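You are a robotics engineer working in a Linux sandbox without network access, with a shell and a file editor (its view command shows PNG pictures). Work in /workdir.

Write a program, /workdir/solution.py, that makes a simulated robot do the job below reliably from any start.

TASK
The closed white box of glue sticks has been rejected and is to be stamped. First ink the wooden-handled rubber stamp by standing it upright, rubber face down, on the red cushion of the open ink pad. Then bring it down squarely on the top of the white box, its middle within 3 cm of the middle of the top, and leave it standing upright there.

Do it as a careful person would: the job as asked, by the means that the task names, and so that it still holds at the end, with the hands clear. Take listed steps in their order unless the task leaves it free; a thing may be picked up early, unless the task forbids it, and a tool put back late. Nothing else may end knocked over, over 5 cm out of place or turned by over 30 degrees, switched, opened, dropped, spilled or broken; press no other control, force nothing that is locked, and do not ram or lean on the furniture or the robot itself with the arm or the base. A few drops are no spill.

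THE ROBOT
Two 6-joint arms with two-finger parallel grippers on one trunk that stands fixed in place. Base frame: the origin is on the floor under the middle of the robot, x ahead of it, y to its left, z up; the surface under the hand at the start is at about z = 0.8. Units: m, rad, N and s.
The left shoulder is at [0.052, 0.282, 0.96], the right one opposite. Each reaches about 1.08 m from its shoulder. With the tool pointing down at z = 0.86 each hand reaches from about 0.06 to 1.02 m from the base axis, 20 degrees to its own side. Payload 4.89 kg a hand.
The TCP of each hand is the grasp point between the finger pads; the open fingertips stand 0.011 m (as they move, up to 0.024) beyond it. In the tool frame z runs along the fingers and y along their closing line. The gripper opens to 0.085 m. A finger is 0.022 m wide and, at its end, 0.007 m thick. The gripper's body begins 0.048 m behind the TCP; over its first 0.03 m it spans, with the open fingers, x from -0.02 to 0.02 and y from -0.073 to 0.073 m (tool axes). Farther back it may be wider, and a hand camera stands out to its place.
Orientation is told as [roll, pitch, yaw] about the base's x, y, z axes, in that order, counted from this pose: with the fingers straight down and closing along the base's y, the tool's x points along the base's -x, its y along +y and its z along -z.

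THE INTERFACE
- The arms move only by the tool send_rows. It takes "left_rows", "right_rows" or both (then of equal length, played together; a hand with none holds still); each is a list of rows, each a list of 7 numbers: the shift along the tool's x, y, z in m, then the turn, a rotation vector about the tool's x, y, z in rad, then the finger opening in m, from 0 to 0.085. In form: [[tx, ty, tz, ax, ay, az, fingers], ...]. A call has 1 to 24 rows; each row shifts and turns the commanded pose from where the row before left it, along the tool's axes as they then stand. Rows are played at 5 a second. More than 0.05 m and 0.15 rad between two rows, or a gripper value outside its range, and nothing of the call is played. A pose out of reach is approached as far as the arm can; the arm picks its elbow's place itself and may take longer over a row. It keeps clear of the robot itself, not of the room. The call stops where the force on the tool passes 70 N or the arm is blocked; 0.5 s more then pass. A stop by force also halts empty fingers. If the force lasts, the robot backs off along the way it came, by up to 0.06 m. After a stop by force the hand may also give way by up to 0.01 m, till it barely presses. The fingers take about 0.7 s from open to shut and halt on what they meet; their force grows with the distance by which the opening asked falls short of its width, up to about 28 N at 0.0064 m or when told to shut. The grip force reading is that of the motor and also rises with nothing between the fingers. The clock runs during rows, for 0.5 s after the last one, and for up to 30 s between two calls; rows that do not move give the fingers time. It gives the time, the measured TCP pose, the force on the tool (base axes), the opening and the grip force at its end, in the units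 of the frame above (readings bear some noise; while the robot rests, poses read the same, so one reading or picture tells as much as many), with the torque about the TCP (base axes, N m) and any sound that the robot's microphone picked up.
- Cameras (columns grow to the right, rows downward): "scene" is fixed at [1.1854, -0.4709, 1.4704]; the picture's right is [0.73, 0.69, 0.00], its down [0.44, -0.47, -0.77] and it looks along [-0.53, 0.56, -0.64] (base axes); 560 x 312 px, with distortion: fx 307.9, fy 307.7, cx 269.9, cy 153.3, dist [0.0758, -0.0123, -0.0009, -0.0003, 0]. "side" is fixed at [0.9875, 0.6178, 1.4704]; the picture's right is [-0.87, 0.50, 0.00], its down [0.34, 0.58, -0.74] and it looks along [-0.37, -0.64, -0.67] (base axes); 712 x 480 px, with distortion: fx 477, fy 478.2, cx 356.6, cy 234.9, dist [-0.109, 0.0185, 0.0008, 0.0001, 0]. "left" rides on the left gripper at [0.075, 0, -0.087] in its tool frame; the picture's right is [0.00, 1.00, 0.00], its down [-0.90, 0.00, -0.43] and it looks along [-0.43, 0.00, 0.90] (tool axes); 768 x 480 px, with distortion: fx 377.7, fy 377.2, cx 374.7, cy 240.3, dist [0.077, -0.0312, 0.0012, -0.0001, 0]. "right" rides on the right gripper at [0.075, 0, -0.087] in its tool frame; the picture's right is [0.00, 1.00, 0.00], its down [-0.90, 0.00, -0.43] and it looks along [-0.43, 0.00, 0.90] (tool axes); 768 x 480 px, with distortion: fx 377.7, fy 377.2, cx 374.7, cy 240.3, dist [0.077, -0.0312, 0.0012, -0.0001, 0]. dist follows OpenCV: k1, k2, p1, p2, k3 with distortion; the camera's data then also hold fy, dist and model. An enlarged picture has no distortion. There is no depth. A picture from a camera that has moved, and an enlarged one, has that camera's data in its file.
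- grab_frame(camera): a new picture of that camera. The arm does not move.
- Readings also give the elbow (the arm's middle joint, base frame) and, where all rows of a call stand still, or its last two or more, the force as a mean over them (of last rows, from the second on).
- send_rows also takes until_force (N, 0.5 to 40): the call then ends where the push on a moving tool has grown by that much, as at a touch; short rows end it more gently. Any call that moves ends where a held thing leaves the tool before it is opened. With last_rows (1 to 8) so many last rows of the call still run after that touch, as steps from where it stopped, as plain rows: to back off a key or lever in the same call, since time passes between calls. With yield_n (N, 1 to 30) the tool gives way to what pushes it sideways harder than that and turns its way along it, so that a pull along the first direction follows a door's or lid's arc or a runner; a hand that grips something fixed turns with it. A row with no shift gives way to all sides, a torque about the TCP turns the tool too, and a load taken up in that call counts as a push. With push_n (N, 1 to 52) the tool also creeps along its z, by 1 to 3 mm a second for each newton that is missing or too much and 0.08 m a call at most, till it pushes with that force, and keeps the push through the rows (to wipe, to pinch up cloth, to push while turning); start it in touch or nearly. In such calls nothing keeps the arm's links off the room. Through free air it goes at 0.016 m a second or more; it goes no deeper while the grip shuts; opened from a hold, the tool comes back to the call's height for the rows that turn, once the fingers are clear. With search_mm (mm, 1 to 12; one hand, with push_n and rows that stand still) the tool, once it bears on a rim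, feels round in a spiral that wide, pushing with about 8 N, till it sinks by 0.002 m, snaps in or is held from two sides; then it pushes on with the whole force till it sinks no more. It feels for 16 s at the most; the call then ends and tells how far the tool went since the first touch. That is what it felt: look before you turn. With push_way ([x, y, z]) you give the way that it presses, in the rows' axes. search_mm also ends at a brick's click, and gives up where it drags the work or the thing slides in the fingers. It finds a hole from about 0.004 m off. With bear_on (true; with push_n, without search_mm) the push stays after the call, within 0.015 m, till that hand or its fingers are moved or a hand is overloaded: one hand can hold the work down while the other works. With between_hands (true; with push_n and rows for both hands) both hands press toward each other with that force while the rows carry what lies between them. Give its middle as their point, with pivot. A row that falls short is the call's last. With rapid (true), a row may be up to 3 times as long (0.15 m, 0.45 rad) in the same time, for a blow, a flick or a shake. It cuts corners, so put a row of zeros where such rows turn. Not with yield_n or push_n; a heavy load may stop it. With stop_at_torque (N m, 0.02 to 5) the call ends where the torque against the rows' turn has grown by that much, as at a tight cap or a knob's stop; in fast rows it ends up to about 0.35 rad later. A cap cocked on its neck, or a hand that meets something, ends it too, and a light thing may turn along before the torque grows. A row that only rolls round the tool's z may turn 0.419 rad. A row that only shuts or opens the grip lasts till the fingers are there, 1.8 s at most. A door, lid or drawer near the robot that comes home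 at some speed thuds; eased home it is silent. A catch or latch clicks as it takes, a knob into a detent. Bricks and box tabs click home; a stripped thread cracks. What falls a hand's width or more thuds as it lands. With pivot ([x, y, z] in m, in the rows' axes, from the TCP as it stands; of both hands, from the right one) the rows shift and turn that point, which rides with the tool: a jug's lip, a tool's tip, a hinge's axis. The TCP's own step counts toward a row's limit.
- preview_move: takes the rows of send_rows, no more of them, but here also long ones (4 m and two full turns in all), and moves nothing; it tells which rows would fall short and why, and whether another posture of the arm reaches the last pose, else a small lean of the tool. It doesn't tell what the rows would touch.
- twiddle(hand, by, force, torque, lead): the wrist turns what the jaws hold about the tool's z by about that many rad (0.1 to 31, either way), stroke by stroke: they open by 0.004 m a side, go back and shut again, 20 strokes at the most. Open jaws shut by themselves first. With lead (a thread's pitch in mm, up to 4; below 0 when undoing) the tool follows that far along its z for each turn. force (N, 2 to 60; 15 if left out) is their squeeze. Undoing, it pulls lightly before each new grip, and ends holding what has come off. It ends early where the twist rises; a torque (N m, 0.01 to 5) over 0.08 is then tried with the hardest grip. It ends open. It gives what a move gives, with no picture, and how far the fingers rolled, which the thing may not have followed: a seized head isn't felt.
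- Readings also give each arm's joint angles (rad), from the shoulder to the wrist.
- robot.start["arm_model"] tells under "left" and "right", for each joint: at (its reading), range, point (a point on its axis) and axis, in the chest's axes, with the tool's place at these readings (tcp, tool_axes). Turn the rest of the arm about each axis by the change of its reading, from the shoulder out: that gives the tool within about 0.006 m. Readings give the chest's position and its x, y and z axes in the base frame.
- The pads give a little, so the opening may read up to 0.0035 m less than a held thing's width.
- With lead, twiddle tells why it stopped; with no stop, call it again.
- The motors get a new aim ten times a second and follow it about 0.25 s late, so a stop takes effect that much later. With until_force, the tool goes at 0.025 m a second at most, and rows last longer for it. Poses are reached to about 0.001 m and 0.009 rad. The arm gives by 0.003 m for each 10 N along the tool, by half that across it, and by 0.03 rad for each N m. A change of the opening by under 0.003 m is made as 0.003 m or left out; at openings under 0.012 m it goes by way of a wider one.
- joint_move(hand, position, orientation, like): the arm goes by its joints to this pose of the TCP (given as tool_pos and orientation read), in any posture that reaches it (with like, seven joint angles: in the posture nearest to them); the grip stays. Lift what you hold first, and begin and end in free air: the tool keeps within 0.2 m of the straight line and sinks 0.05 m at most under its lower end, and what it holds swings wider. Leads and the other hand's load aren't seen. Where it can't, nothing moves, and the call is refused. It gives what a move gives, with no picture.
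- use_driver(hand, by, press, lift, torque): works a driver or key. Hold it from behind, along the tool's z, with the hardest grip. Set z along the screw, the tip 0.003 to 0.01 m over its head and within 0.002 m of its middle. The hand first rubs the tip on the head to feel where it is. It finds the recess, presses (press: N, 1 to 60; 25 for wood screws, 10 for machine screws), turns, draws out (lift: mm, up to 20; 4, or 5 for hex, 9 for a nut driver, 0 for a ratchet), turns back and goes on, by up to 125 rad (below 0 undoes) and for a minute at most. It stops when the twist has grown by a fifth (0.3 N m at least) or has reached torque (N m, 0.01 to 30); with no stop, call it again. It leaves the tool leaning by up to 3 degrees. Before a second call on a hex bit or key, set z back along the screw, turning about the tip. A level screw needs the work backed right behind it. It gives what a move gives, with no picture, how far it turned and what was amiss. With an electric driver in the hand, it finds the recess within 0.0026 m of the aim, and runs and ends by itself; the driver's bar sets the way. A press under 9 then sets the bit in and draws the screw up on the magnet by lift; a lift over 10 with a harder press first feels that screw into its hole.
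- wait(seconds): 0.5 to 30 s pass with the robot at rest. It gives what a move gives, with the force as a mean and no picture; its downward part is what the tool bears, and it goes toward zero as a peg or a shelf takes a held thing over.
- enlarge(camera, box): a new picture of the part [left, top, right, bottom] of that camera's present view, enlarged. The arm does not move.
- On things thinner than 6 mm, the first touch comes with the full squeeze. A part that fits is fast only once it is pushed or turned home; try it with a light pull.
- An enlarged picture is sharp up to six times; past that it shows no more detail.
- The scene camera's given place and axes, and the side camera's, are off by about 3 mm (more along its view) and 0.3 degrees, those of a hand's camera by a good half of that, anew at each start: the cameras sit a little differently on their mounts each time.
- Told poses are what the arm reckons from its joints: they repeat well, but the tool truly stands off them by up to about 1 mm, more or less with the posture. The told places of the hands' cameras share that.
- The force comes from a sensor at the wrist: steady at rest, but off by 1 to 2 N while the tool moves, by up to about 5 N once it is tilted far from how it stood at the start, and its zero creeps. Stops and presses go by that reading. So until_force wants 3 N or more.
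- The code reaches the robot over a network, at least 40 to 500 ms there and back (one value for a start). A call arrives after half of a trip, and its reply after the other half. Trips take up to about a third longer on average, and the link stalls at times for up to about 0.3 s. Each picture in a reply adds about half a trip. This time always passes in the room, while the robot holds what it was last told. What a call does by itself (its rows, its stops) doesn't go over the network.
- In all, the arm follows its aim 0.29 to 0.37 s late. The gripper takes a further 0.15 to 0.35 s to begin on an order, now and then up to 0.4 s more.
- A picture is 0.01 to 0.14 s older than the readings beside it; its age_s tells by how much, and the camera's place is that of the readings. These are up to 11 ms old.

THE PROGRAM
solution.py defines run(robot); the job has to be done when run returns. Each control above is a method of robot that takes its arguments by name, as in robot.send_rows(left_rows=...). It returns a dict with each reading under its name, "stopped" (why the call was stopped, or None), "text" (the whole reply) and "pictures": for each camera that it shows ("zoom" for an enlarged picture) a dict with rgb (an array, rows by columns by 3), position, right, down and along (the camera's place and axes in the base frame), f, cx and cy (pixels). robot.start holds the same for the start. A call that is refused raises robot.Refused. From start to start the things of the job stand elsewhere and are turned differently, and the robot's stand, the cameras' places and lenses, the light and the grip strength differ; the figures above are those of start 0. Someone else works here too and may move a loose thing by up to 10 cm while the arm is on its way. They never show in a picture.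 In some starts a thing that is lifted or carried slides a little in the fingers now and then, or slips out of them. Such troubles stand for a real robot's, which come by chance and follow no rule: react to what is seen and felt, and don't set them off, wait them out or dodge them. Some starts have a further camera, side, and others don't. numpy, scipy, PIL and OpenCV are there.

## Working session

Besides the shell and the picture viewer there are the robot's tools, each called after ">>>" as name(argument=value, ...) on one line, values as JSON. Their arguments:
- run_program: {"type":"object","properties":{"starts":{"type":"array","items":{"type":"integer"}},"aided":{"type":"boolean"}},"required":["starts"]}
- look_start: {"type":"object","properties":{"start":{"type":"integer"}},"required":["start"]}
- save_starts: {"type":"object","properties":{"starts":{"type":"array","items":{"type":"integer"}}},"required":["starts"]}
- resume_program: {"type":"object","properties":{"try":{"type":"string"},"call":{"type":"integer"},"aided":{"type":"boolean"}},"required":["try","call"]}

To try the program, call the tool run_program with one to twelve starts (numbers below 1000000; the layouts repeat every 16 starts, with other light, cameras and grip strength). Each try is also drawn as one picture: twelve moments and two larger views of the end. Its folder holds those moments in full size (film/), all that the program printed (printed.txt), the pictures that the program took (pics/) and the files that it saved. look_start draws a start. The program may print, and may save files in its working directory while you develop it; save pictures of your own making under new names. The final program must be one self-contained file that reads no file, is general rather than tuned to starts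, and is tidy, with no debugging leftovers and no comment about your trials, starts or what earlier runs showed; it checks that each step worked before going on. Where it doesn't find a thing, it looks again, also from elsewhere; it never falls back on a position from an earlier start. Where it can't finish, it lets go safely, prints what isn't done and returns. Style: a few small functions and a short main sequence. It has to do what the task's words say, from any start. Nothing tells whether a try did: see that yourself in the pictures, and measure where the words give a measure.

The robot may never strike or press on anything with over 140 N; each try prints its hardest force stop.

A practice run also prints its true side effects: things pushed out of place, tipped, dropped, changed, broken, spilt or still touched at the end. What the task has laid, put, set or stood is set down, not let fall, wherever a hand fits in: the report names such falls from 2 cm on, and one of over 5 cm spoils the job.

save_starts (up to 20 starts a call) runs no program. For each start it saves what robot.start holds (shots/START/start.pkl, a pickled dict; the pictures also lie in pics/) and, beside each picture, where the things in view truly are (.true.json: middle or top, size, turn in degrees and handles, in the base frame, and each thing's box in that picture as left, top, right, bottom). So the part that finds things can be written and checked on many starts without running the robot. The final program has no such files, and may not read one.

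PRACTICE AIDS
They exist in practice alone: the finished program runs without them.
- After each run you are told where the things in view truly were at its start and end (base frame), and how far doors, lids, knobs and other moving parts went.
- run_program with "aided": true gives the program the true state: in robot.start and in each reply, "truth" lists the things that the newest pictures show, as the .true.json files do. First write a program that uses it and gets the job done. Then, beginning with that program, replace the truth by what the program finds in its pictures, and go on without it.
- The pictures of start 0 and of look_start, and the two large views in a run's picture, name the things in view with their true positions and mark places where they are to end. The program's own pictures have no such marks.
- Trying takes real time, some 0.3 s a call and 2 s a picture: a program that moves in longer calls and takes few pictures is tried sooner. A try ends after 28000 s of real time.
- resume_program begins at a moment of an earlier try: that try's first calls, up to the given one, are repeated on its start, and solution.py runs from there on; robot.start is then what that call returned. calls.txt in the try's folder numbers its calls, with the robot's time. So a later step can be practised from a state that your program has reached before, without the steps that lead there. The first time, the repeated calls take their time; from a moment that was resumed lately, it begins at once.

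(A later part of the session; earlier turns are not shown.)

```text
truly, at the start (base frame, m): rubber stamp middle [1.05, 0.133, 0.839], turned -90.0 degrees; despatch pad top [0.888, 0.096, 0.814], turned -62.0 degrees; inner box middle [0.969, -0.173, 0.83], turned 150.0 degrees; inner box middle [0.87, -0.45, 0.83], turned -91.0 degrees; glue stick middle [0.89, 0.375, 0.852], turned 66.0 degrees; glue stick middle [0.882, 0.43, 0.852], turned 66.0 degrees
truly, at the end (base frame, m): rubber stamp middle [0.97, -0.171, 0.899], turned -119.0 degrees; despatch pad top [0.888, 0.095, 0.814], turned -62.0 degrees; inner box middle [0.969, -0.173, 0.83], turned 150.0 degrees; glue stick middle [0.882, 0.43, 0.852], turned 66.0 degrees; glue stick middle [0.89, 0.375, 0.852], turned 66.0 degrees; glue stick middle [0.844, 0.54, 0.852], turned 75.0 degrees; inner box middle [0.87, -0.45, 0.83], turned -91.0 degrees
truly, parts that move: boxing table second drawer slides from 0 (shut) to 330 (open) mm: -0 at the start, -0 to -0 on the way, -0 at the end
 [0.9685, -0.1721, 0.946] ori [-0.002, -0.436, -0.209] F [-0.2, 0.0, 0.7] w 0.0312 el 0.70 j6 0.34 
   g12 HELD  (0.9684 -0.1717 0.8893 yaw 59.9 tilt 0.1) m=0.89 (0.89) ERR [-1.6  0.3  0.3] mm yaw -0.1 truetilt 0 
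   g12 pad   (0.8861 0.1002 0.8140 yaw 118.2 tilt 0.0) m=0.91 0.0s ERR [-1.9  5.2  0. ] mm yaw 0.2 truetilt None
   g12 box   (0.9695 -0.1743 0.8600 yaw 151.0 tilt 0.0) m=0.94 0.0s ERR [ 0.5 -1.3  0. ] mm yaw 1.0 truetilt 0
  #47 t=75.2 r n=4  pos [0.9692, -0.1717, 0.931] ori [-0.002, -0.436, -0.201] F [0.2, -0.2, 0.7] w 0.0312 el 0.72 j6 0.33 
   g13 HELD  (0.9691 -0.1713 0.8743 yaw 60.4 tilt 0.1) m=0.90 (0.90) ERR [-1.9  0.7  0.3] mm yaw -0.6 truetilt 0 
   g13 pad   (0.8872 0.1001 0.8140 yaw 119.2 tilt 0.0) m=0.91 0.0s ERR [-0.8  5.1  0. ] mm yaw 1.2 truetilt None
   g13 box   (0.9697 -0.1742 0.8600 yaw 150.5 tilt 0.0) m=0.94 0.0s ERR [ 0.7 -1.2  0. ] mm yaw 0.5 truetilt 0
  #50 t=79.8 r n=22 {'until_force': 4} pos [0.9693, -0.1713, 0.9164] ori [-0.002, -0.436, -0.201] F [-0.1, -0.5, 1.3] w 0.0312 el 0.73 j6 0.33 stopped in row 15 (right hand): the force on the tool changed by as much as was asked; the commanded pose now 
STEP touch True
   g14 HELD* (0.9634 -0.1701 0.8617 yaw 63.8 tilt 4.1) m=0.87 (0.82) ERR [-10.3   2.7   1.6] mm yaw 2.8 truetilt 0 | prior ERR [-1.8  1.1 -0.3] mm yaw -0.6 truetilt 0
   g14 pad   (0.8876 0.1001 0.8140 yaw 119.2 tilt 0.0) m=0.91 0.0s ERR [-0.4  5.1  0. ] mm yaw 1.2 truetilt None
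   g14 box   (0.9697 -0.1740 0.8600 yaw 150.5 tilt 0.0) m=0.95 0.0s ERR [ 0.7 -1.   0. ] mm yaw 0.5 truetilt 0
STEP put True
  #53 t=82.5 r n=6 {'push_n': 8.0} pos [0.9689, -0.1714, 0.9155] ori [-0.002, -0.44, -0.201] F [0.6, 1.1, 6.6] w 0.0309 el 0.74 j6 0.33 
STEP press True
  #54 t=85.0 r n=2  pos [0.9688, -0.1712, 0.9146] ori [-0.002, -0.436, -0.201] F [0.1, 0.0, 1.4] w 0.0852 el 0.74 j6 0.33 
  #55 t=87.3 r n=8  pos [0.936, -0.165, 0.9853] ori [-0.002, -0.436, -0.201] F [0.4, -0.4, 0.3] w 0.0852 el 0.82 j6 0.35 
  #56 t=92.0 r n=18  pos [0.6597, -0.3795, 1.2199] ori [-0.003, -0.518, 0.747] F [0.7, -0.2, -0.4] w 0.0852 el 1.50 j6 -1.03 
   g15 pad   (0.8873 0.0972 0.8140 yaw 118.5 tilt 0.0) m=0.87 0.0s ERR [-0.7  2.2  0. ] mm yaw 0.5 truetilt None
   g15 box   (0.9694 -0.1710 0.8600 yaw 150.1 tilt 0.0) m=0.93 0.0s ERR [0.4 2.  0. ] mm yaw 0.1 truetilt 0
   g15 stamp (0.9705 -0.1706 0.8600 yaw 66.2 tilt 0.0) m=0.89 0.0s ERR [0.5 0.4 0. ] mm yaw 5.2 truetilt 0
STEP stands_on True
Done: the stamp is inked and stands on the white box.

start 5: the program ran to its end; ended at 106 s after 62 calls; force stops 0; side effects: none; picture: runs/007_start5/film.png
truly, at the start (base frame, m): rubber stamp middle [0.68, 0.107, 0.839], turned -90.0 degrees; despatch pad top [0.67, -0.101, 0.814], turned 10.0 degrees; inner box middle [0.832, -0.151, 0.83], turned 17.0 degrees; ink pad middle [0.663, -0.065, 0.808], turned 10.0 degrees; inner box middle [0.77, -0.45, 0.83], turned -91.0 degrees; glue stick middle [0.79, 0.375, 0.852], turned 66.0 degrees; glue stick middle [0.782, 0.43, 0.852], turned 66.0 degrees
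truly, at the end (base frame, m): rubber stamp middle [0.832, -0.153, 0.899], turned -167.0 degrees; despatch pad top [0.67, -0.101, 0.814], turned 10.0 degrees; inner box middle [0.832, -0.151, 0.83], turned 17.0 degrees; glue stick middle [0.79, 0.375, 0.852], turned 66.0 degrees; glue stick middle [0.782, 0.43, 0.852], turned 66.0 degrees; glue stick middle [0.799, 0.485, 0.852], turned 27.0 degrees; glue stick middle [0.744, 0.54, 0.852], turned 75.0 degrees; inner box middle [0.77, -0.45, 0.83], turned -91.0 degrees; glue stick middle [0.758, 0.595, 0.852], turned 75.0 degrees
truly, parts that move: boxing table second drawer slides from 0 (shut) to 330 (open) mm: -0 at the start, -0 to -0 on the way, -0 at the end
.53 j6 0.02 
STEP take True
  #46 t=83.4 r n=16  pos [0.8306, -0.1526, 0.9465] ori [-0.002, 0.0, 0.305] F [-0.4, 0.0, 0.6] w 0.0308 el 0.87 j6 -0.14 
   g12 HELD  (0.8308 -0.1517 0.8895 yaw 16.1 tilt 0.3) m=0.88 (0.88) ERR [-3.4  0.1 -0.5] mm yaw 3.1 truetilt 1 
   g12 pad   (0.6677 -0.0979 0.8140 yaw 10.1 tilt 0.0) m=0.88 0.0s ERR [-2.3  3.1  0. ] mm yaw 0.1 truetilt None
   g12 box   (0.8289 -0.1534 0.8600 yaw 16.7 tilt 0.0) m=0.93 0.0s ERR [-3.1 -2.4  0. ] mm yaw -0.3 truetilt 0
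  #49 t=86.1 r n=4  pos [0.8302, -0.1533, 0.9322] ori [-0.009, 0.007, 0.314] F [-0.1, -0.1, 0.5] w 0.0308 el 0.89 j6 -0.14 
   g13 HELD  (0.8301 -0.1529 0.8752 yaw 16.7 tilt 0.3) m=0.88 (0.88) ERR [-2.8  0.3 -0.8] mm yaw 3.7 truetilt 0 
   g13 pad   (0.6678 -0.0977 0.8140 yaw 10.2 tilt 0.0) m=0.88 0.0s ERR [-2.2  3.3  0. ] mm yaw 0.2 truetilt None
   g13 box   (0.8289 -0.1531 0.8600 yaw 16.7 tilt 0.0) m=0.93 0.0s ERR [-3.1 -2.1  0. ] mm yaw -0.3 truetilt 0
  #52 t=91.6 r n=23 {'until_force': 4} pos [0.8299, -0.1535, 0.9147] ori [-0.009, 0.007, 0.314] F [0.6, -0.1, 0.9] w 0.0308 el 0.92 j6 -0.14 stopped in row 19 (right hand): the force on the tool changed by as much as was asked; the commanded pose now 
STEP touch True
   g14 HELD  (0.8298 -0.1531 0.8577 yaw 16.7 tilt 0.3) m=0.86 (0.86) ERR [-3.1  0.1 -2.3] mm yaw 3.7 truetilt 0 
   g14 pad   (0.6685 -0.0987 0.8140 yaw 10.7 tilt 0.0) m=0.88 0.0s ERR [-1.5  2.3  0. ] mm yaw 0.7 truetilt None
   g14 box   (0.8291 -0.1529 0.8600 yaw 16.9 tilt 0.0) m=0.93 0.0s ERR [-2.9 -1.9  0. ] mm yaw -0.1 truetilt 0
STEP put True
  #55 t=94.7 r n=6 {'push_n': 8.0} pos [0.8302, -0.1535, 0.9124] ori [-0.009, 0.004, 0.314] F [-0.3, -0.2, 6.5] w 0.0308 el 0.93 j6 -0.14 
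STEP press True
  #56 t=97.2 r n=2  pos [0.8299, -0.1536, 0.9121] ori [-0.009, 0.007, 0.314] F [-0.3, 0.0, -0.1] w 0.0848 el 0.92 j6 -0.14 
  #57 t=99.7 r n=8  pos [0.8306, -0.1531, 0.9899] ori [-0.009, 0.007, 0.314] F [-0.5, -0.2, -0.1] w 0.0848 el 0.77 j6 -0.14 
  #58 t=104.1 r n=16  pos [0.66, -0.3802, 1.2195] ori [0.005, -0.52, 0.747] F [1.4, 0.6, 0.1] w 0.0848 el 1.50 j6 -1.03 
   g15 pad   (0.6666 -0.1037 0.8140 yaw 10.4 tilt 0.0) m=0.83 0.0s ERR [-3.4 -2.7  0. ] mm yaw 0.4 truetilt None
   g15 box   (0.8311 -0.1517 0.8600 yaw 16.0 tilt 0.0) m=0.93 0.0s ERR [-0.9 -0.7  0. ] mm yaw -1.0 truetilt 0
   g15 stamp (0.8319 -0.1559 0.8600 yaw 14.1 tilt 0.0) m=0.87 0.0s ERR [-0.1 -2.9  0. ] mm yaw 1.1 truetilt 0
STEP stands_on True
Done: the stamp is inked and stands on the white box.

start 6: the program ran to its end; ended at 93 s after 60 calls; force stops 0; side effects: none; picture: runs/007_start6/film.png
truly, at the start (base frame, m): rubber stamp middle [1.026, 0.164, 0.839], turned -90.0 degrees; despatch pad top [0.873, 0.07, 0.814], turned -131.0 degrees; inner box middle [0.951, -0.172, 0.83], turned -157.0 degrees; glue stick middle [0.84, 0.325, 0.852], turned 66.0 degrees; glue stick middle [0.832, 0.38, 0.852], turned 66.0 degrees; glue stick middle [0.849, 0.435, 0.852], turned 27.0 degrees; glue stick middle [0.794, 0.49, 0.852], turned 75.0 degrees; glue stick middle [0.808, 0.545, 0.852], turned 75.0 degrees; inner box middle [0.82, -0.5, 0.83], turned -91.0 degrees; glue stick middle [0.824, 0.6, 0.852], turned 30.0 degrees; ink pad middle [0.9, 0.046, 0.808], turned -131.0 degrees
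truly, at the end (base frame, m): rubber stamp middle [0.951, -0.174, 0.899], turned -157.0 degrees; despatch pad top [0.873, 0.07, 0.814], turned -131.0 degrees; inner box middle [0.951, -0.172, 0.83], turned -157.0 degrees; glue stick middle [0.832, 0.38, 0.852], turned 66.0 degrees; glue stick middle [0.794, 0.49, 0.852], turned 75.0 degrees; glue stick middle [0.84, 0.325, 0.852], turned 66.0 degrees; glue stick middle [0.849, 0.435, 0.852], turned 27.0 degrees; glue stick middle [0.808, 0.545, 0.852], turned 75.0 degrees; inner box middle [0.82, -0.5, 0.83], turned -91.0 degrees
truly, parts that move: boxing table second drawer slides from 0 (shut) to 330 (open) mm: -0 at the start, -0 to -0 on the way, -0 at the end
-0.12 
STEP take True
  #44 t=73.0 r n=20  pos [0.9506, -0.1728, 0.9459] ori [-0.002, -0.265, -0.063] F [0.0, 0.6, -1.2] w 0.0305 el 0.58 j6 0.20 
   g12 HELD  (0.9508 -0.1726 0.8901 yaw 24.5 tilt 0.1) m=0.91 (0.91) ERR [-2.2  0.5  0.1] mm yaw 1.5 truetilt 0 
   g12 pad   (0.8652 0.0770 0.8140 yaw -132.3 tilt 0.0) m=0.88 0.0s ERR [-7.8  7.   0. ] mm yaw -1.3 truetilt None
   g12 box   (0.9519 -0.1734 0.8600 yaw 23.4 tilt 0.0) m=0.94 0.0s ERR [ 0.9 -1.4  0. ] mm yaw 0.4 truetilt 0
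  #47 t=75.4 r n=4  pos [0.9496, -0.1738, 0.9312] ori [-0.002, -0.265, -0.071] F [-0.1, 0.6, -1.0] w 0.0305 el 0.62 j6 0.20 
   g13 HELD  (0.9498 -0.1736 0.8754 yaw 24.0 tilt 0.1) m=0.91 (0.91) ERR [-1.2  0.5 -0.6] mm yaw 1.0 truetilt 0 
   g13 pad   (0.8650 0.0756 0.8140 yaw -131.1 tilt 0.0) m=0.88 0.0s ERR [-8.   5.6  0. ] mm yaw -0.1 truetilt None
   g13 box   (0.9523 -0.1734 0.8600 yaw 23.3 tilt 0.0) m=0.94 0.0s ERR [ 1.3 -1.4  0. ] mm yaw 0.3 truetilt 0
  #50 t=80.1 r n=23 {'until_force': 4} pos [0.9499, -0.1738, 0.9155] ori [-0.004, -0.265, -0.071] F [0.0, 1.1, -0.2] w 0.0305 el 0.65 j6 0.20 stopped in row 16 (right hand): the force on the tool changed by as much as was asked; the commanded pose now 
STEP touch True
   g14 HELD  (0.9501 -0.1737 0.8597 yaw 24.0 tilt 0.2) m=0.92 (0.92) ERR [-1.9  0.4 -0.3] mm yaw 1.0 truetilt 0 
   g14 pad   (0.8637 0.0756 0.8140 yaw -132.6 tilt 0.0) m=0.89 0.0s ERR [-9.3  5.6  0. ] mm yaw -1.6 truetilt None
   g14 box   (0.9523 -0.1736 0.8600 yaw 23.3 tilt 0.0) m=0.94 0.1s ERR [ 1.3 -1.6  0. ] mm yaw 0.3 truetilt 0
STEP put True
  #53 t=83.0 r n=6 {'push_n': 8.0} pos [0.9497, -0.1738, 0.9148] ori [-0.002, -0.271, -0.074] F [-0.6, 1.3, 6.7] w 0.0305 el 0.66 j6 0.20 
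STEP press True
  #54 t=85.2 r n=2  pos [0.9496, -0.1738, 0.9146] ori [-0.004, -0.27, -0.071] F [-0.4, 0.1, -0.9] w 0.0851 el 0.66 j6 0.20 
  #55 t=87.7 r n=8  pos [0.9285, -0.172, 0.9872] ori [-0.004, -0.27, -0.071] F [0.2, 0.9, -1.1] w 0.0851 el 0.67 j6 0.21 
  #56 t=92.2 r n=17  pos [0.6616, -0.3822, 1.2204] ori [0.007, -0.517, 0.745] F [1.0, 1.8, -0.3] w 0.0851 el 1.49 j6 -1.04 
   g15 pad   (0.8715 0.0698 0.8140 yaw 51.3 tilt 0.0) m=0.79 0.3s ERR [-1.5 -0.2  0. ] mm yaw 2.3 truetilt None
   g15 box   (0.9498 -0.1733 0.8600 yaw 24.2 tilt 0.0) m=0.91 0.0s ERR [-1.2 -1.3  0. ] mm yaw 1.2 truetilt 0
   g15 stamp (0.9508 -0.1752 0.8600 yaw 23.7 tilt 0.0) m=0.88 0.0s ERR [-0.2 -1.2  0. ] mm yaw 0.7 truetilt 0
STEP stands_on True
Done: the stamp is inked and stands on the white box.

start 7: the program ran to its end; ended at 94 s after 60 calls; force stops 0; side effects: none; picture: runs/007_start7/film.png
truly, at the start (base frame, m): rubber stamp middle [0.761, 0.13, 0.839], turned -90.0 degrees; despatch pad top [0.829, -0.013, 0.814], turned 72.0 degrees; inner box middle [0.993, -0.112, 0.83], turned 3.0 degrees; glue stick middle [0.84, 0.375, 0.852], turned 66.0 degrees; glue stick middle [0.832, 0.43, 0.852], turned 66.0 degrees; glue stick middle [0.849, 0.485, 0.852], turned 27.0 degrees; ink pad middle [0.795, -0.002, 0.808], turned 72.0 degrees; glue stick middle [0.794, 0.54, 0.852], turned 75.0 degrees; glue stick middle [0.808, 0.595, 0.852], turned 75.0 degrees
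truly, at the end (base frame, m): rubber stamp middle [0.991, -0.112, 0.899], turned -84.0 degrees; despatch pad top [0.83, -0.013, 0.814], turned 72.0 degrees; inner box middle [0.993, -0.112, 0.83], turned 3.0 degrees; glue stick middle [0.84, 0.375, 0.852], turned 66.0 degrees; glue stick middle [0.832, 0.43, 0.852], turned 66.0 degrees; glue stick middle [0.794, 0.54, 0.852], turned 75.0 degrees; glue stick middle [0.849, 0.485, 0.852], turned 27.0 degrees; inner box middle [0.82, -0.45, 0.83], turned -91.0 degrees
truly, parts that move: boxing table second drawer slides from 0 (shut) to 330 (open) mm: -0 at the start, -0 to -0 on the way, -0 at the end
8] w 0.0308 el 1.23 j6 0.34 
STEP take True
  #44 t=72.7 r n=18  pos [0.9937, -0.1129, 0.947] ori [0.002, -0.52, 0.426] F [-0.4, 0.3, 0.3] w 0.0308 el 0.61 j6 -0.24 
   g12 HELD  (0.9927 -0.1137 0.8908 yaw 95.2 tilt 0.3) m=0.88 (0.88) ERR [ 0.8 -0.5 -0.2] mm yaw -0.8 truetilt 0 
   g12 pad   (0.8242 -0.0083 0.8140 yaw 72.3 tilt 0.0) m=0.89 0.0s ERR [-5.8  4.7  0. ] mm yaw 0.3 truetilt None
   g12 box   (0.9943 -0.1130 0.8600 yaw 4.4 tilt 0.0) m=0.92 0.0s ERR [ 1.3 -1.   0. ] mm yaw 1.4 truetilt 0
  #47 t=75.2 r n=4  pos [0.9941, -0.112, 0.9305] ori [0.002, -0.52, 0.426] F [0.0, 0.5, 0.2] w 0.0308 el 0.63 j6 -0.24 
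   g13 HELD  (0.9931 -0.1128 0.8743 yaw 95.2 tilt 0.3) m=0.90 (0.90) ERR [ 1.2 -0.6 -0.7] mm yaw -0.8 truetilt 0 
   g13 pad   (0.8242 -0.0090 0.8140 yaw 70.5 tilt 0.0) m=0.89 0.0s ERR [-5.8  4.   0. ] mm yaw -1.5 truetilt None
   g13 box   (0.9939 -0.1129 0.8600 yaw 4.1 tilt 0.0) m=0.93 0.0s ERR [ 0.9 -0.9  0. ] mm yaw 1.1 truetilt 0
  #50 t=80.0 r n=22 {'until_force': 4} pos [0.9941, -0.1122, 0.9157] ori [0.003, -0.52, 0.424] F [0.0, 0.0, 0.5] w 0.0308 el 0.65 j6 -0.24 stopped in row 16 (right hand): the force on the tool changed by as much as was asked; the commanded pose now 
STEP touch True
   g14 HELD  (0.9931 -0.1129 0.8595 yaw 95.2 tilt 0.2) m=0.91 (0.91) ERR [ 1.2 -0.8 -0.5] mm yaw -0.8 truetilt 0 
   g14 pad   (0.8234 -0.0103 0.8140 yaw 69.9 tilt 0.0) m=0.88 0.0s ERR [-6.6  2.7  0. ] mm yaw -2.1 truetilt None
   g14 box   (0.9964 -0.1127 0.8600 yaw 3.0 tilt 0.0) m=0.94 0.1s ERR [ 3.4 -0.7  0. ] mm yaw -0.0 truetilt 0
STEP put True
  #53 t=82.9 r n=6 {'push_n': 8.0} pos [0.9938, -0.1122, 0.9147] ori [0.0, -0.525, 0.426] F [-1.3, 0.1, 7.3] w 0.0308 el 0.66 j6 -0.24 
STEP press True
  #54 t=85.4 r n=2  pos [0.9937, -0.1121, 0.9138] ori [0.0, -0.525, 0.426] F [0.1, -0.1, 0.6] w 0.0851 el 0.66 j6 -0.24 
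  #55 t=87.8 r n=8  pos [0.9572, -0.1279, 0.9792] ori [0.0, -0.525, 0.426] F [0.4, -0.1, -0.4] w 0.0851 el 0.84 j6 -0.26 
  #56 t=92.8 r n=19  pos [0.6589, -0.38, 1.2187] ori [0.001, -0.525, 0.74] F [0.2, 0.2, -0.3] w 0.0851 el 1.51 j6 -1.03 
   g15 pad   (0.8288 -0.0141 0.8140 yaw 73.0 tilt 0.0) m=0.85 0.0s ERR [-1.2 -1.1  0. ] mm yaw 1.0 truetilt None
   g15 box   (0.9930 -0.1125 0.8600 yaw 5.1 tilt 0.0) m=0.90 0.0s ERR [ 0.  -0.5  0. ] mm yaw 2.1 truetilt 0
   g15 stamp (0.9912 -0.1140 0.8600 yaw 95.3 tilt 0.0) m=0.89 0.0s ERR [ 0.2 -2.   0. ] mm yaw -0.7 truetilt 0
STEP stands_on True
Done: the stamp is inked and stands on the white box.

start 8: the program ran to its end; ended at 110 s after 61 calls; force stops 0; side effects: none; picture: runs/007_start8/film.png
truly, at the start (base frame, m): rubber stamp middle [0.956, 0.242, 0.839], turned -90.0 degrees; despatch pad top [0.737, 0.126, 0.814], turned 41.0 degrees; inner box middle [1.002, -0.156, 0.83], turned 39.0 degrees; ink pad middle [0.713, 0.153, 0.808], turned 41.0 degrees; glue stick middle [0.84, 0.375, 0.852], turned 66.0 degrees; glue stick middle [0.832, 0.43, 0.852], turned 66.0 degrees
truly, at the end (base frame, m): rubber stamp middle [1.005, -0.157, 0.899], turned -140.0 degrees; despatch pad top [0.737, 0.126, 0.814], turned 41.0 degrees; inner box middle [1.002, -0.156, 0.83], turned 39.0 degrees; glue stick middle [0.84, 0.375, 0.852], turned 66.0 degrees; glue stick middle [0.832, 0.43, 0.852], turned 66.0 degrees; glue stick middle [0.794, 0.54, 0.852], turned 75.0 degrees; inner box middle [0.82, -0.45, 0.83], turned -91.0 degrees; glue stick middle [0.849, 0.485, 0.852], turned 27.0 degrees
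truly, parts that move: boxing table second drawer slides from 0 (shut) to 330 (open) mm: -0 at the start, -0 to -0 on the way, -0 at the end
8 j6 0.06 
  #45 t=85.7 r n=15  pos [1.0054, -0.1574, 0.9459] ori [-0.014, -0.524, 0.257] F [0.5, -0.7, 1.0] w 0.0307 el 0.63 j6 -0.12 
   g12 HELD  (1.0047 -0.1579 0.8907 yaw -140.9 tilt 0.4) m=0.86 (0.86) ERR [-0.4 -0.6  0.7] mm yaw -0.9 truetilt 0 
   g12 pad   (0.7368 0.1309 0.8140 yaw 39.4 tilt 0.0) m=0.88 0.0s ERR [-0.2  4.9  0. ] mm yaw -1.6 truetilt None
   g12 box   (1.0022 -0.1573 0.8600 yaw 37.7 tilt 0.0) m=0.90 0.0s ERR [ 0.2 -1.3  0. ] mm yaw -1.3 truetilt 0
  #48 t=88.8 r n=4  pos [1.0055, -0.1575, 0.9298] ori [-0.005, -0.518, 0.253] F [-0.2, -0.8, 0.6] w 0.0307 el 0.64 j6 -0.12 
   g13 HELD  (1.0044 -0.1576 0.8746 yaw -140.9 tilt 0.2) m=0.86 (0.86) ERR [-0.4 -0.6 -0.4] mm yaw -0.9 truetilt 1 
   g13 pad   (0.7356 0.1308 0.8140 yaw 39.9 tilt 0.0) m=0.88 0.0s ERR [-1.4  4.8  0. ] mm yaw -1.1 truetilt None
   g13 box   (1.0022 -0.1570 0.8600 yaw 37.7 tilt 0.0) m=0.92 0.0s ERR [ 0.2 -1.   0. ] mm yaw -1.3 truetilt 0
  #51 t=93.9 r n=22 {'until_force': 4} pos [1.0057, -0.1577, 0.9151] ori [-0.005, -0.517, 0.253] F [0.1, -1.3, 1.2] w 0.0307 el 0.66 j6 -0.12 stopped in row 15 (right hand): the force on the tool changed by as much as was asked; the commanded pose now 
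STEP touch True
   g14 HELD  (1.0046 -0.1578 0.8599 yaw -140.9 tilt 0.3) m=0.88 (0.88) ERR [-0.2 -0.8 -0.1] mm yaw -0.9 truetilt 0 
   g14 pad   (0.7359 0.1302 0.8140 yaw 39.7 tilt 0.0) m=0.88 0.0s ERR [-1.1  4.2  0. ] mm yaw -1.3 truetilt None
   g14 box   (1.0027 -0.1574 0.8600 yaw 37.6 tilt 0.0) m=0.93 0.1s ERR [ 0.7 -1.4  0. ] mm yaw -1.4 truetilt 0
STEP put True
  #54 t=97.4 r n=6 {'push_n': 8.0} pos [1.0056, -0.1573, 0.9143] ori [-0.009, -0.522, 0.253] F [-0.6, -1.8, 7.6] w 0.0307 el 0.67 j6 -0.12 
STEP press True
  #55 t=99.8 r n=2  pos [1.0053, -0.1574, 0.9142] ori [-0.009, -0.52, 0.253] F [-0.3, -1.3, 1.2] w 0.0853 el 0.67 j6 -0.12 
  #56 t=102.4 r n=8  pos [0.9671, -0.1669, 0.9798] ori [-0.002, -0.517, 0.25] F [0.4, -1.3, 1.4] w 0.0853 el 0.84 j6 -0.12 
  #57 t=107.3 r n=18  pos [0.6592, -0.3813, 1.2191] ori [0.002, -0.525, 0.749] F [1.2, -1.3, 0.8] w 0.0853 el 1.51 j6 -1.04 
   g15 pad   (0.7374 0.1263 0.8140 yaw 39.9 tilt 0.0) m=0.87 0.0s ERR [0.4 0.3 0. ] mm yaw -1.1 truetilt None
   g15 box   (1.0044 -0.1575 0.8600 yaw 39.2 tilt 0.0) m=0.92 0.0s ERR [ 2.4 -1.5  0. ] mm yaw 0.2 truetilt 0
   g15 stamp (1.0063 -0.1592 0.8600 yaw -141.0 tilt 0.0) m=0.86 0.0s ERR [ 1.3 -2.2  0. ] mm yaw -1.0 truetilt 0
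STEP stands_on True
Done: the stamp is inked and stands on the white box.

start 9: the program ran to its end; ended at 101 s after 61 calls; force stops 0; side effects: none; picture: runs/007_start9/film.png
truly, at the start (base frame, m): rubber stamp middle [1.028, 0.173, 0.839], turned -90.0 degrees; despatch pad top [0.816, 0.136, 0.814], turned -94.0 degrees; inner box middle [0.921, -0.124, 0.83], turned 170.0 degrees
truly, at the end (base frame, m): rubber stamp middle [0.921, -0.121, 0.899], turned -96.0 degrees; despatch pad top [0.816, 0.137, 0.814], turned -94.0 degrees; inner box middle [0.921, -0.124, 0.83], turned 170.0 degrees; glue stick middle [0.89, 0.425, 0.852], turned 66.0 degrees; glue stick middle [0.882, 0.48, 0.852], turned 66.0 degrees; inner box middle [0.87, -0.4, 0.83], turned -91.0 degrees
truly, parts that move: boxing table second drawer slides from 0 (shut) to 330 (open) mm: -0 at the start, -0 to -0 on the way, -0 at the end
189, -0.1223, 0.9465] ori [0.005, -0.267, 0.429] F [-1.2, -0.2, 0.1] w 0.0304 el 0.73 j6 -0.26 
   g12 HELD* (0.9154 -0.1244 0.8954 yaw 80.0 tilt 0.3) m=0.90 (0.85) ERR [-2.8 -0.5  4.4] mm yaw -3.0 truetilt 3 | prior ERR [ 1.7  1.6 -0.4] mm yaw -3.0 truetilt 3
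   g12 pad   (0.8138 0.1373 0.8140 yaw -94.5 tilt 0.0) m=0.87 0.0s ERR [-2.2  0.3  0. ] mm yaw -0.5 truetilt None
   g12 box   (0.9184 -0.1251 0.8600 yaw -9.7 tilt 0.0) m=0.91 0.0s ERR [-2.6 -1.1  0. ] mm yaw 0.3 truetilt 0
  #48 t=81.5 r n=5  pos [0.9234, -0.1203, 0.926] ori [0.005, -0.26, 0.429] F [-0.8, 0.2, -0.4] w 0.0304 el 0.72 j6 -0.25 
   g13 HELD  (0.9196 -0.1226 0.8749 yaw 80.0 tilt 0.2) m=0.90 (0.90) ERR [-2.4 -0.5  3.9] mm yaw -3.0 truetilt 3 
   g13 pad   (0.8156 0.1362 0.8140 yaw -97.1 tilt 0.0) m=0.86 0.0s ERR [-0.4 -0.8  0. ] mm yaw -3.1 truetilt None
   g13 box   (0.9178 -0.1252 0.8600 yaw -9.8 tilt 0.0) m=0.91 0.0s ERR [-3.2 -1.2  0. ] mm yaw 0.2 truetilt 0
  #51 t=85.6 r n=22 {'until_force': 4} pos [0.9233, -0.1206, 0.9161] ori [0.007, -0.258, 0.429] F [-1.1, -1.2, 1.8] w 0.0304 el 0.73 j6 -0.25 stopped in row 12 (right hand): the force on the tool changed by as much as was asked; the commanded pose now 
STEP touch True
   g14 HELD  (0.9193 -0.1229 0.8650 yaw 80.0 tilt 0.2) m=0.92 (0.92) ERR [-2.5 -0.8  4. ] mm yaw -3.0 truetilt 2 
   g14 pad   (0.8153 0.1372 0.8140 yaw -93.4 tilt 0.0) m=0.86 0.0s ERR [-0.7  0.2  0. ] mm yaw 0.6 truetilt None
   g14 box   (0.9173 -0.1252 0.8600 yaw -10.1 tilt 0.0) m=0.91 0.1s ERR [-3.7 -1.2  0. ] mm yaw -0.1 truetilt 0
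STEP put True
  #54 t=88.7 r n=6 {'push_n': 8.0} pos [0.9232, -0.1207, 0.9147] ori [0.009, -0.262, 0.429] F [-0.7, -2.0, 7.0] w 0.0304 el 0.74 j6 -0.25 
STEP press True
  #55 t=91.6 r n=2  pos [0.923, -0.1207, 0.9144] ori [0.009, -0.262, 0.429] F [-0.2, -0.3, 0.5] w 0.0851 el 0.74 j6 -0.26 
  #56 t=94.0 r n=8  pos [0.9047, -0.129, 0.9886] ori [0.009, -0.262, 0.429] F [-1.2, 0.1, -0.8] w 0.0851 el 0.74 j6 -0.26 
  #57 t=99.0 r n=18  pos [0.659, -0.3791, 1.2205] ori [-0.003, -0.52, 0.745] F [-0.7, -0.5, 0.9] w 0.0851 el 1.51 j6 -1.03 
   g15 pad   (0.8128 0.1374 0.8140 yaw -93.7 tilt 0.0) m=0.84 0.0s ERR [-3.2  0.4  0. ] mm yaw 0.3 truetilt None
   g15 box   (0.9194 -0.1229 0.8600 yaw -9.2 tilt 0.0) m=0.89 0.0s ERR [-1.6  1.1  0. ] mm yaw 0.8 truetilt 0
   g15 stamp (0.9204 -0.1214 0.8600 yaw 78.8 tilt 0.0) m=0.93 0.0s ERR [-0.6 -0.4  0. ] mm yaw -5.2 truetilt 0
STEP stands_on True
Done: the stamp is inked and stands on the white box.

start 10: the program ran to its end; ended at 85 s after 60 calls; force stops 0; side effects: none; picture: runs/007_start10/film.png
truly, at the start (base frame, m): rubber stamp middle [1.088, 0.215, 0.839], turned -90.0 degrees; despatch pad top [0.956, 0.022, 0.814], turned -65.0 degrees; inner box middle [0.987, -0.141, 0.83], turned -161.0 degrees; inner box middle [0.87, -0.45, 0.83], turned -91.0 degrees
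truly, at the end (base frame, m): rubber stamp middle [0.986, -0.143, 0.899], turned -66.0 degrees; despatch pad top [0.956, 0.022, 0.814], turned -65.0 degrees; inner box middle [0.987, -0.141, 0.83], turned -161.0 degrees; glue stick middle [0.882, 0.43, 0.852], turned 66.0 degrees; glue stick middle [0.89, 0.375, 0.852], turned 66.0 degrees; glue stick middle [0.844, 0.54, 0.852], turned 75.0 degrees; glue stick middle [0.899, 0.485, 0.852], turned 27.0 degrees; inner box middle [0.87, -0.45, 0.83], turned -91.0 degrees
truly, parts that move: boxing table second drawer slides from 0 (shut) to 330 (open) mm: -0 at the start, -0 to -0 on the way, -0 at the end
pos [0.9979, -0.1482, 0.9471] ori [-0.003, -0.52, 0.557] F [0.2, 1.3, 0.8] w 0.0305 el 0.63 j6 -0.41 
   g12 HELD* (0.9959 -0.1536 0.8925 yaw 109.8 tilt 4.2) m=0.87 (0.80) ERR [ 0.7 -1.   1.4] mm yaw -4.2 truetilt 0 | prior ERR [ 3.5  2.5 -0.2] mm yaw 0.5 truetilt 0
   g12 pad   (0.9588 0.0200 0.8140 yaw 114.8 tilt 0.0) m=0.87 0.0s ERR [ 2.8 -2.   0. ] mm yaw -0.2 truetilt None
   g12 box   (0.9870 -0.1431 0.8600 yaw 19.8 tilt 0.0) m=0.90 0.0s ERR [-0.  -2.1  0. ] mm yaw 0.8 truetilt 0
  #47 t=69.4 r n=7  pos [0.9909, -0.1415, 0.9297] ori [0.082, -0.529, 0.511] F [0.3, 1.2, 0.1] w 0.0305 el 0.68 j6 -0.39 
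   g13 HELD  (0.9873 -0.1432 0.8749 yaw 109.6 tilt 0.0) m=0.88 (0.88) ERR [ 0.2 -1.2  1.9] mm yaw -4.4 truetilt 4 
   g13 pad   (0.9581 0.0206 0.8140 yaw 115.4 tilt 0.0) m=0.87 0.0s ERR [ 2.1 -1.4  0. ] mm yaw 0.4 truetilt None
   g13 box   (0.9885 -0.1422 0.8600 yaw 19.8 tilt 0.0) m=0.91 0.0s ERR [ 1.5 -1.2  0. ] mm yaw 0.8 truetilt 0
  #50 t=73.1 r n=22 {'until_force': 4} pos [0.9907, -0.1411, 0.9178] ori [0.082, -0.529, 0.511] F [0.2, 1.4, 1.7] w 0.0305 el 0.70 j6 -0.39 stopped in row 13 (right hand): the force on the tool changed by as much as was asked; the commanded pose now 
STEP touch True
   g14 HELD  (0.9871 -0.1428 0.8630 yaw 109.6 tilt 0.0) m=0.88 (0.88) ERR [ 0.  -0.8  1. ] mm yaw -4.4 truetilt 3 
   g14 pad   (0.9582 0.0206 0.8140 yaw 114.6 tilt 0.0) m=0.86 0.0s ERR [ 2.2 -1.4  0. ] mm yaw -0.4 truetilt None
   g14 box   (0.9901 -0.1418 0.8600 yaw 19.9 tilt 0.0) m=0.92 0.0s ERR [ 3.1 -0.8  0. ] mm yaw 0.9 truetilt 0
STEP put True
  #53 t=75.4 r n=6 {'push_n': 8.0} pos [0.9904, -0.1412, 0.9169] ori [0.075, -0.532, 0.515] F [-0.3, 2.0, 7.4] w 0.0305 el 0.71 j6 -0.39 
STEP press True
  #54 t=77.9 r n=2  pos [0.9902, -0.1413, 0.9167] ori [0.073, -0.532, 0.517] F [0.2, 1.3, 1.0] w 0.0848 el 0.71 j6 -0.39 
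  #55 t=80.1 r n=8  pos [0.9587, -0.1668, 0.982] ori [0.087, -0.534, 0.508] F [0.2, 1.7, -0.3] w 0.0848 el 0.86 j6 -0.41 
  #56 t=84.6 r n=18  pos [0.6599, -0.3789, 1.2204] ori [-0.002, -0.517, 0.748] F [0.6, 1.1, -0.1] w 0.0848 el 1.50 j6 -1.03 
   g15 pad   (0.9559 0.0265 0.8140 yaw 114.1 tilt 0.0) m=0.79 0.3s ERR [-0.1  4.5  0. ] mm yaw -0.9 truetilt None
   g15 box   (0.9908 -0.1388 0.8600 yaw 19.5 tilt 0.0) m=0.88 0.0s ERR [3.8 2.2 0. ] mm yaw 0.5 truetilt 0
   g15 stamp (0.9880 -0.1447 0.8600 yaw 115.3 tilt 0.0) m=0.83 0.0s ERR [ 2.  -1.7  0. ] mm yaw 1.3 truetilt 0
STEP stands_on True
Done: the stamp is inked and stands on the white box.

start 11: the program ran to its end; ended at 93 s after 62 calls; force stops 0; side effects: none; picture: runs/007_start11/film.png
truly, at the start (base frame, m): rubber stamp middle [0.75, 0.296, 0.839], turned -90.0 degrees; despatch pad top [0.685, 0.116, 0.814], turned -27.0 degrees; inner box middle [0.929, -0.076, 0.83], turned -168.0 degrees; inner box middle [0.77, -0.4, 0.83], turned -91.0 degrees; glue stick middle [0.79, 0.425, 0.852], turned 66.0 degrees; glue stick middle [0.782, 0.48, 0.852], turned 66.0 degrees; glue stick middle [0.744, 0.59, 0.852], turned 75.0 degrees; glue stick middle [0.799, 0.535, 0.852], turned 27.0 degrees; ink pad middle [0.701, 0.148, 0.808], turned -27.0 degrees; glue stick middle [0.758, 0.645, 0.852], turned 75.0 degrees
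truly, at the end (base frame, m): rubber stamp middle [0.929, -0.076, 0.899], turned -77.0 degrees; despatch pad top [0.685, 0.116, 0.814], turned -27.0 degrees; inner box middle [0.929, -0.076, 0.83], turned -168.0 degrees; glue stick middle [0.79, 0.425, 0.852], turned 66.0 degrees; glue stick middle [0.782, 0.48, 0.852], turned 66.0 degrees; inner box middle [0.77, -0.4, 0.83], turned -91.0 degrees; glue stick middle [0.799, 0.535, 0.852], turned 27.0 degrees; glue stick middle [0.744, 0.59, 0.852], turned 75.0 degrees; inner box middle [0.77, -0.57, 0.83], turned -89.0 degrees
truly, parts that move: boxing table second drawer slides from 0 (shut) to 330 (open) mm: -0 at the start, -0 to -0 on the way, -0 at the end
os [0.9292, -0.0767, 0.9467] ori [0.002, -0.349, 0.129] F [-0.2, -0.5, 0.1] w 0.0307 el 0.67 j6 0.11 
   g12 HELD* (0.9283 -0.0860 0.8959 yaw -79.3 tilt 8.6) m=0.92 (0.81) ERR [-0.3 -0.1  1.4] mm yaw -0.3 truetilt 9 | prior ERR [ 1.9  3.5 -2.8] mm yaw 1.0 truetilt 9
   g12 pad   (0.6828 0.1157 0.8140 yaw 152.8 tilt 0.0) m=0.86 0.0s ERR [-2.2 -0.3  0. ] mm yaw -0.2 truetilt None
   g12 box   (0.9295 -0.0756 0.8600 yaw 11.7 tilt 0.0) m=0.93 0.0s ERR [0.5 0.4 0. ] mm yaw -0.3 truetilt 0
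  #49 t=76.2 r n=9  pos [0.9307, -0.0742, 0.9267] ori [0.157, -0.346, 0.098] F [-0.1, -0.3, 0.3] w 0.0307 el 0.75 j6 0.10 
   g13 HELD  (0.9289 -0.0761 0.8751 yaw -78.1 tilt 0.3) m=0.91 (0.91) ERR [-1.   0.1  2.1] mm yaw -1.1 truetilt 1 
   g13 pad   (0.6833 0.1163 0.8140 yaw 153.1 tilt 0.0) m=0.86 0.0s ERR [-1.7  0.3  0. ] mm yaw 0.1 truetilt None
   g13 box   (0.9299 -0.0759 0.8600 yaw 11.7 tilt 0.0) m=0.94 0.1s ERR [0.9 0.1 0. ] mm yaw -0.3 truetilt 0
  #52 t=80.4 r n=23 {'until_force': 4} pos [0.9309, -0.0744, 0.9136] ori [0.161, -0.346, 0.098] F [0.1, -0.6, 0.4] w 0.0307 el 0.76 j6 0.10 stopped in row 15 (right hand): the force on the tool changed by as much as was asked; the commanded pose now 
STEP touch True
   g14 HELD  (0.9291 -0.0761 0.8620 yaw -78.0 tilt 0.2) m=0.91 (0.91) ERR [-0.8 -0.   2. ] mm yaw -1.0 truetilt 0 
   g14 pad   (0.6840 0.1184 0.8140 yaw 154.1 tilt 0.0) m=0.86 0.0s ERR [-1.   2.4  0. ] mm yaw 1.1 truetilt None
   g14 box   (0.9292 -0.0763 0.8600 yaw 11.4 tilt 0.0) m=0.94 0.1s ERR [ 0.2 -0.3  0. ] mm yaw -0.6 truetilt 0
STEP put True
  #55 t=82.8 r n=6 {'push_n': 8.0} pos [0.9308, -0.0745, 0.9129] ori [0.164, -0.349, 0.096] F [-1.4, -1.1, 6.4] w 0.0307 el 0.77 j6 0.10 
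STEP press True
  #56 t=85.8 r n=2  pos [0.9305, -0.0745, 0.9128] ori [0.164, -0.347, 0.098] F [-0.3, -0.5, 0.4] w 0.0851 el 0.78 j6 0.10 
  #57 t=88.1 r n=8  pos [0.9054, -0.0898, 0.983] ori [0.164, -0.349, 0.096] F [-0.2, -0.1, 0.2] w 0.0851 el 0.85 j6 0.09 
  #58 t=92.7 r n=18  pos [0.6619, -0.3794, 1.221] ori [0.002, -0.513, 0.749] F [-0.2, 0.4, 0.2] w 0.0851 el 1.49 j6 -1.03 
   g15 pad   (0.6822 0.1148 0.8140 yaw 154.0 tilt 0.0) m=0.85 0.0s ERR [-2.8 -1.2  0. ] mm yaw 1.0 truetilt None
   g15 box   (0.9295 -0.0765 0.8600 yaw 11.5 tilt 0.0) m=0.92 0.0s ERR [ 0.5 -0.5  0. ] mm yaw -0.5 truetilt 0
   g15 stamp (0.9293 -0.0777 0.8600 yaw -78.3 tilt 0.0) m=0.93 0.0s ERR [ 0.3 -1.7  0. ] mm yaw -1.3 truetilt 0
STEP stands_on True
Done: the stamp is inked and stands on the white box.

start 13: the program ran to its end; ended at 98 s after 63 calls; force stops 0; side effects: none; picture: runs/007_start13/film.png
truly, at the start (base frame, m): rubber stamp middle [0.951, 0.25, 0.839], turned -90.0 degrees; despatch pad top [0.788, 0.228, 0.814], turned -164.0 degrees; inner box middle [0.915, -0.127, 0.83], turned 22.0 degrees; glue stick middle [0.79, 0.425, 0.852], turned 66.0 degrees; ink pad middle [0.798, 0.193, 0.808], turned -164.0 degrees; glue stick middle [0.782, 0.48, 0.852], turned 66.0 degrees; glue stick middle [0.799, 0.535, 0.852], turned 27.0 degrees; glue stick middle [0.744, 0.59, 0.852], turned 75.0 degrees; glue stick middle [0.758, 0.645, 0.852], turned 75.0 degrees; boxing table second drawer middle [0.78, 0.1, 0.691], slid to -0.0 (shut 0.0, open 0.33)
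truly, at the end (base frame, m): rubber stamp middle [0.912, -0.123, 0.899], turned -153.0 degrees; despatch pad top [0.788, 0.228, 0.814], turned -164.0 degrees; inner box middle [0.915, -0.127, 0.83], turned 22.0 degrees; glue stick middle [0.79, 0.425, 0.852], turned 66.0 degrees; glue stick middle [0.782, 0.48, 0.852], turned 66.0 degrees; inner box middle [0.77, -0.4, 0.83], turned -91.0 degrees; glue stick middle [0.799, 0.535, 0.852], turned 27.0 degrees; glue stick middle [0.744, 0.59, 0.852], turned 75.0 degrees; inner box middle [0.77, -0.57, 0.83], turned -89.0 degrees
truly, parts that move: boxing table second drawer slides from 0 (shut) to 330 (open) mm: -0 at the start, -0 to -0 on the way, -0 at the end
0.784] F [0.1, 0.6, 1.0] w 0.0307 el 0.86 j6 -0.63 
   g12 HELD* (0.9063 -0.1309 0.8933 yaw 23.0 tilt 0.2) m=0.85 (0.81) ERR [-2.6 -3.1  4.3] mm yaw -4.0 truetilt 0 | prior ERR [ 1.6  1.2 -0.1] mm yaw -4.0 truetilt 0
   g12 pad   (0.7861 0.2298 0.8140 yaw 18.4 tilt 0.0) m=0.82 0.0s ERR [-1.9  1.8  0. ] mm yaw 2.4 truetilt None
   g12 box   (0.9126 -0.1265 0.8600 yaw 21.8 tilt 0.0) m=0.93 0.0s ERR [-2.4  0.5  0. ] mm yaw -0.2 truetilt 0
  #50 t=80.7 r n=4  pos [0.913, -0.1214, 0.9268] ori [-0.007, -0.344, 0.787] F [0.2, 0.0, 1.2] w 0.0307 el 0.86 j6 -0.62 
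   g13 HELD  (0.9101 -0.1256 0.8755 yaw 23.0 tilt 0.3) m=0.88 (0.88) ERR [-3.1 -3.4  4.5] mm yaw -4.0 truetilt 1 
   g13 pad   (0.7859 0.2301 0.8140 yaw 17.0 tilt 0.0) m=0.82 0.0s ERR [-2.1  2.1  0. ] mm yaw 1.0 truetilt None
   g13 box   (0.9120 -0.1271 0.8600 yaw 21.0 tilt 0.0) m=0.92 0.0s ERR [-3.  -0.1  0. ] mm yaw -1.0 truetilt 0
  #53 t=85.3 r n=23 {'until_force': 4} pos [0.913, -0.1222, 0.9115] ori [-0.007, -0.344, 0.787] F [0.5, 0.5, 3.2] w 0.0307 el 0.88 j6 -0.62 stopped in row 17 (right hand): the force on the tool changed by as much as was asked; the commanded pose now 
STEP touch True
   g14 HELD* (0.9096 -0.1268 0.8641 yaw 23.0 tilt 0.3) m=0.87 (0.82) ERR [-2.5 -3.7  4.1] mm yaw -4.0 truetilt 0 | prior ERR [-2.1 -3.2  0.2] mm yaw -4.0 truetilt 0
   g14 pad   (0.7849 0.2295 0.8140 yaw 17.0 tilt 0.0) m=0.82 0.0s ERR [-3.1  1.5  0. ] mm yaw 1.0 truetilt None
   g14 box   (0.9128 -0.1265 0.8600 yaw 21.8 tilt 0.0) m=0.89 0.1s ERR [-2.2  0.5  0. ] mm yaw -0.2 truetilt 0
STEP put True
  #56 t=87.9 r n=6 {'push_n': 8.0} pos [0.9135, -0.1218, 0.9109] ori [-0.007, -0.345, 0.787] F [-1.2, -0.4, 6.6] w 0.0307 el 0.88 j6 -0.62 
STEP press True
  #57 t=90.3 r n=2  pos [0.9134, -0.1218, 0.9107] ori [-0.007, -0.344, 0.787] F [0.0, -0.2, 1.5] w 0.0853 el 0.88 j6 -0.62 
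  #58 t=92.7 r n=8  pos [0.8945, -0.1407, 0.9828] ori [-0.007, -0.344, 0.787] F [-0.1, 0.1, 1.0] w 0.0853 el 0.91 j6 -0.64 
  #59 t=97.1 r n=17  pos [0.6608, -0.3809, 1.2196] ori [0.0, -0.517, 0.756] F [0.3, 0.0, 1.5] w 0.0853 el 1.50 j6 -1.04 
   g15 pad   (0.7843 0.2280 0.8140 yaw 18.4 tilt 0.0) m=0.83 0.0s ERR [-3.7 -0.   0. ] mm yaw 2.4 truetilt None
   g15 box   (0.9106 -0.1258 0.8600 yaw 22.9 tilt 0.0) m=0.90 0.0s ERR [-4.4  1.2  0. ] mm yaw 0.9 truetilt 0
   g15 stamp (0.9081 -0.1224 0.8600 yaw 25.9 tilt 0.0) m=0.93 0.0s ERR [-3.9  0.6  0. ] mm yaw -1.1 truetilt 0
STEP stands_on True
Done: the stamp is inked and stands on the white box.
```

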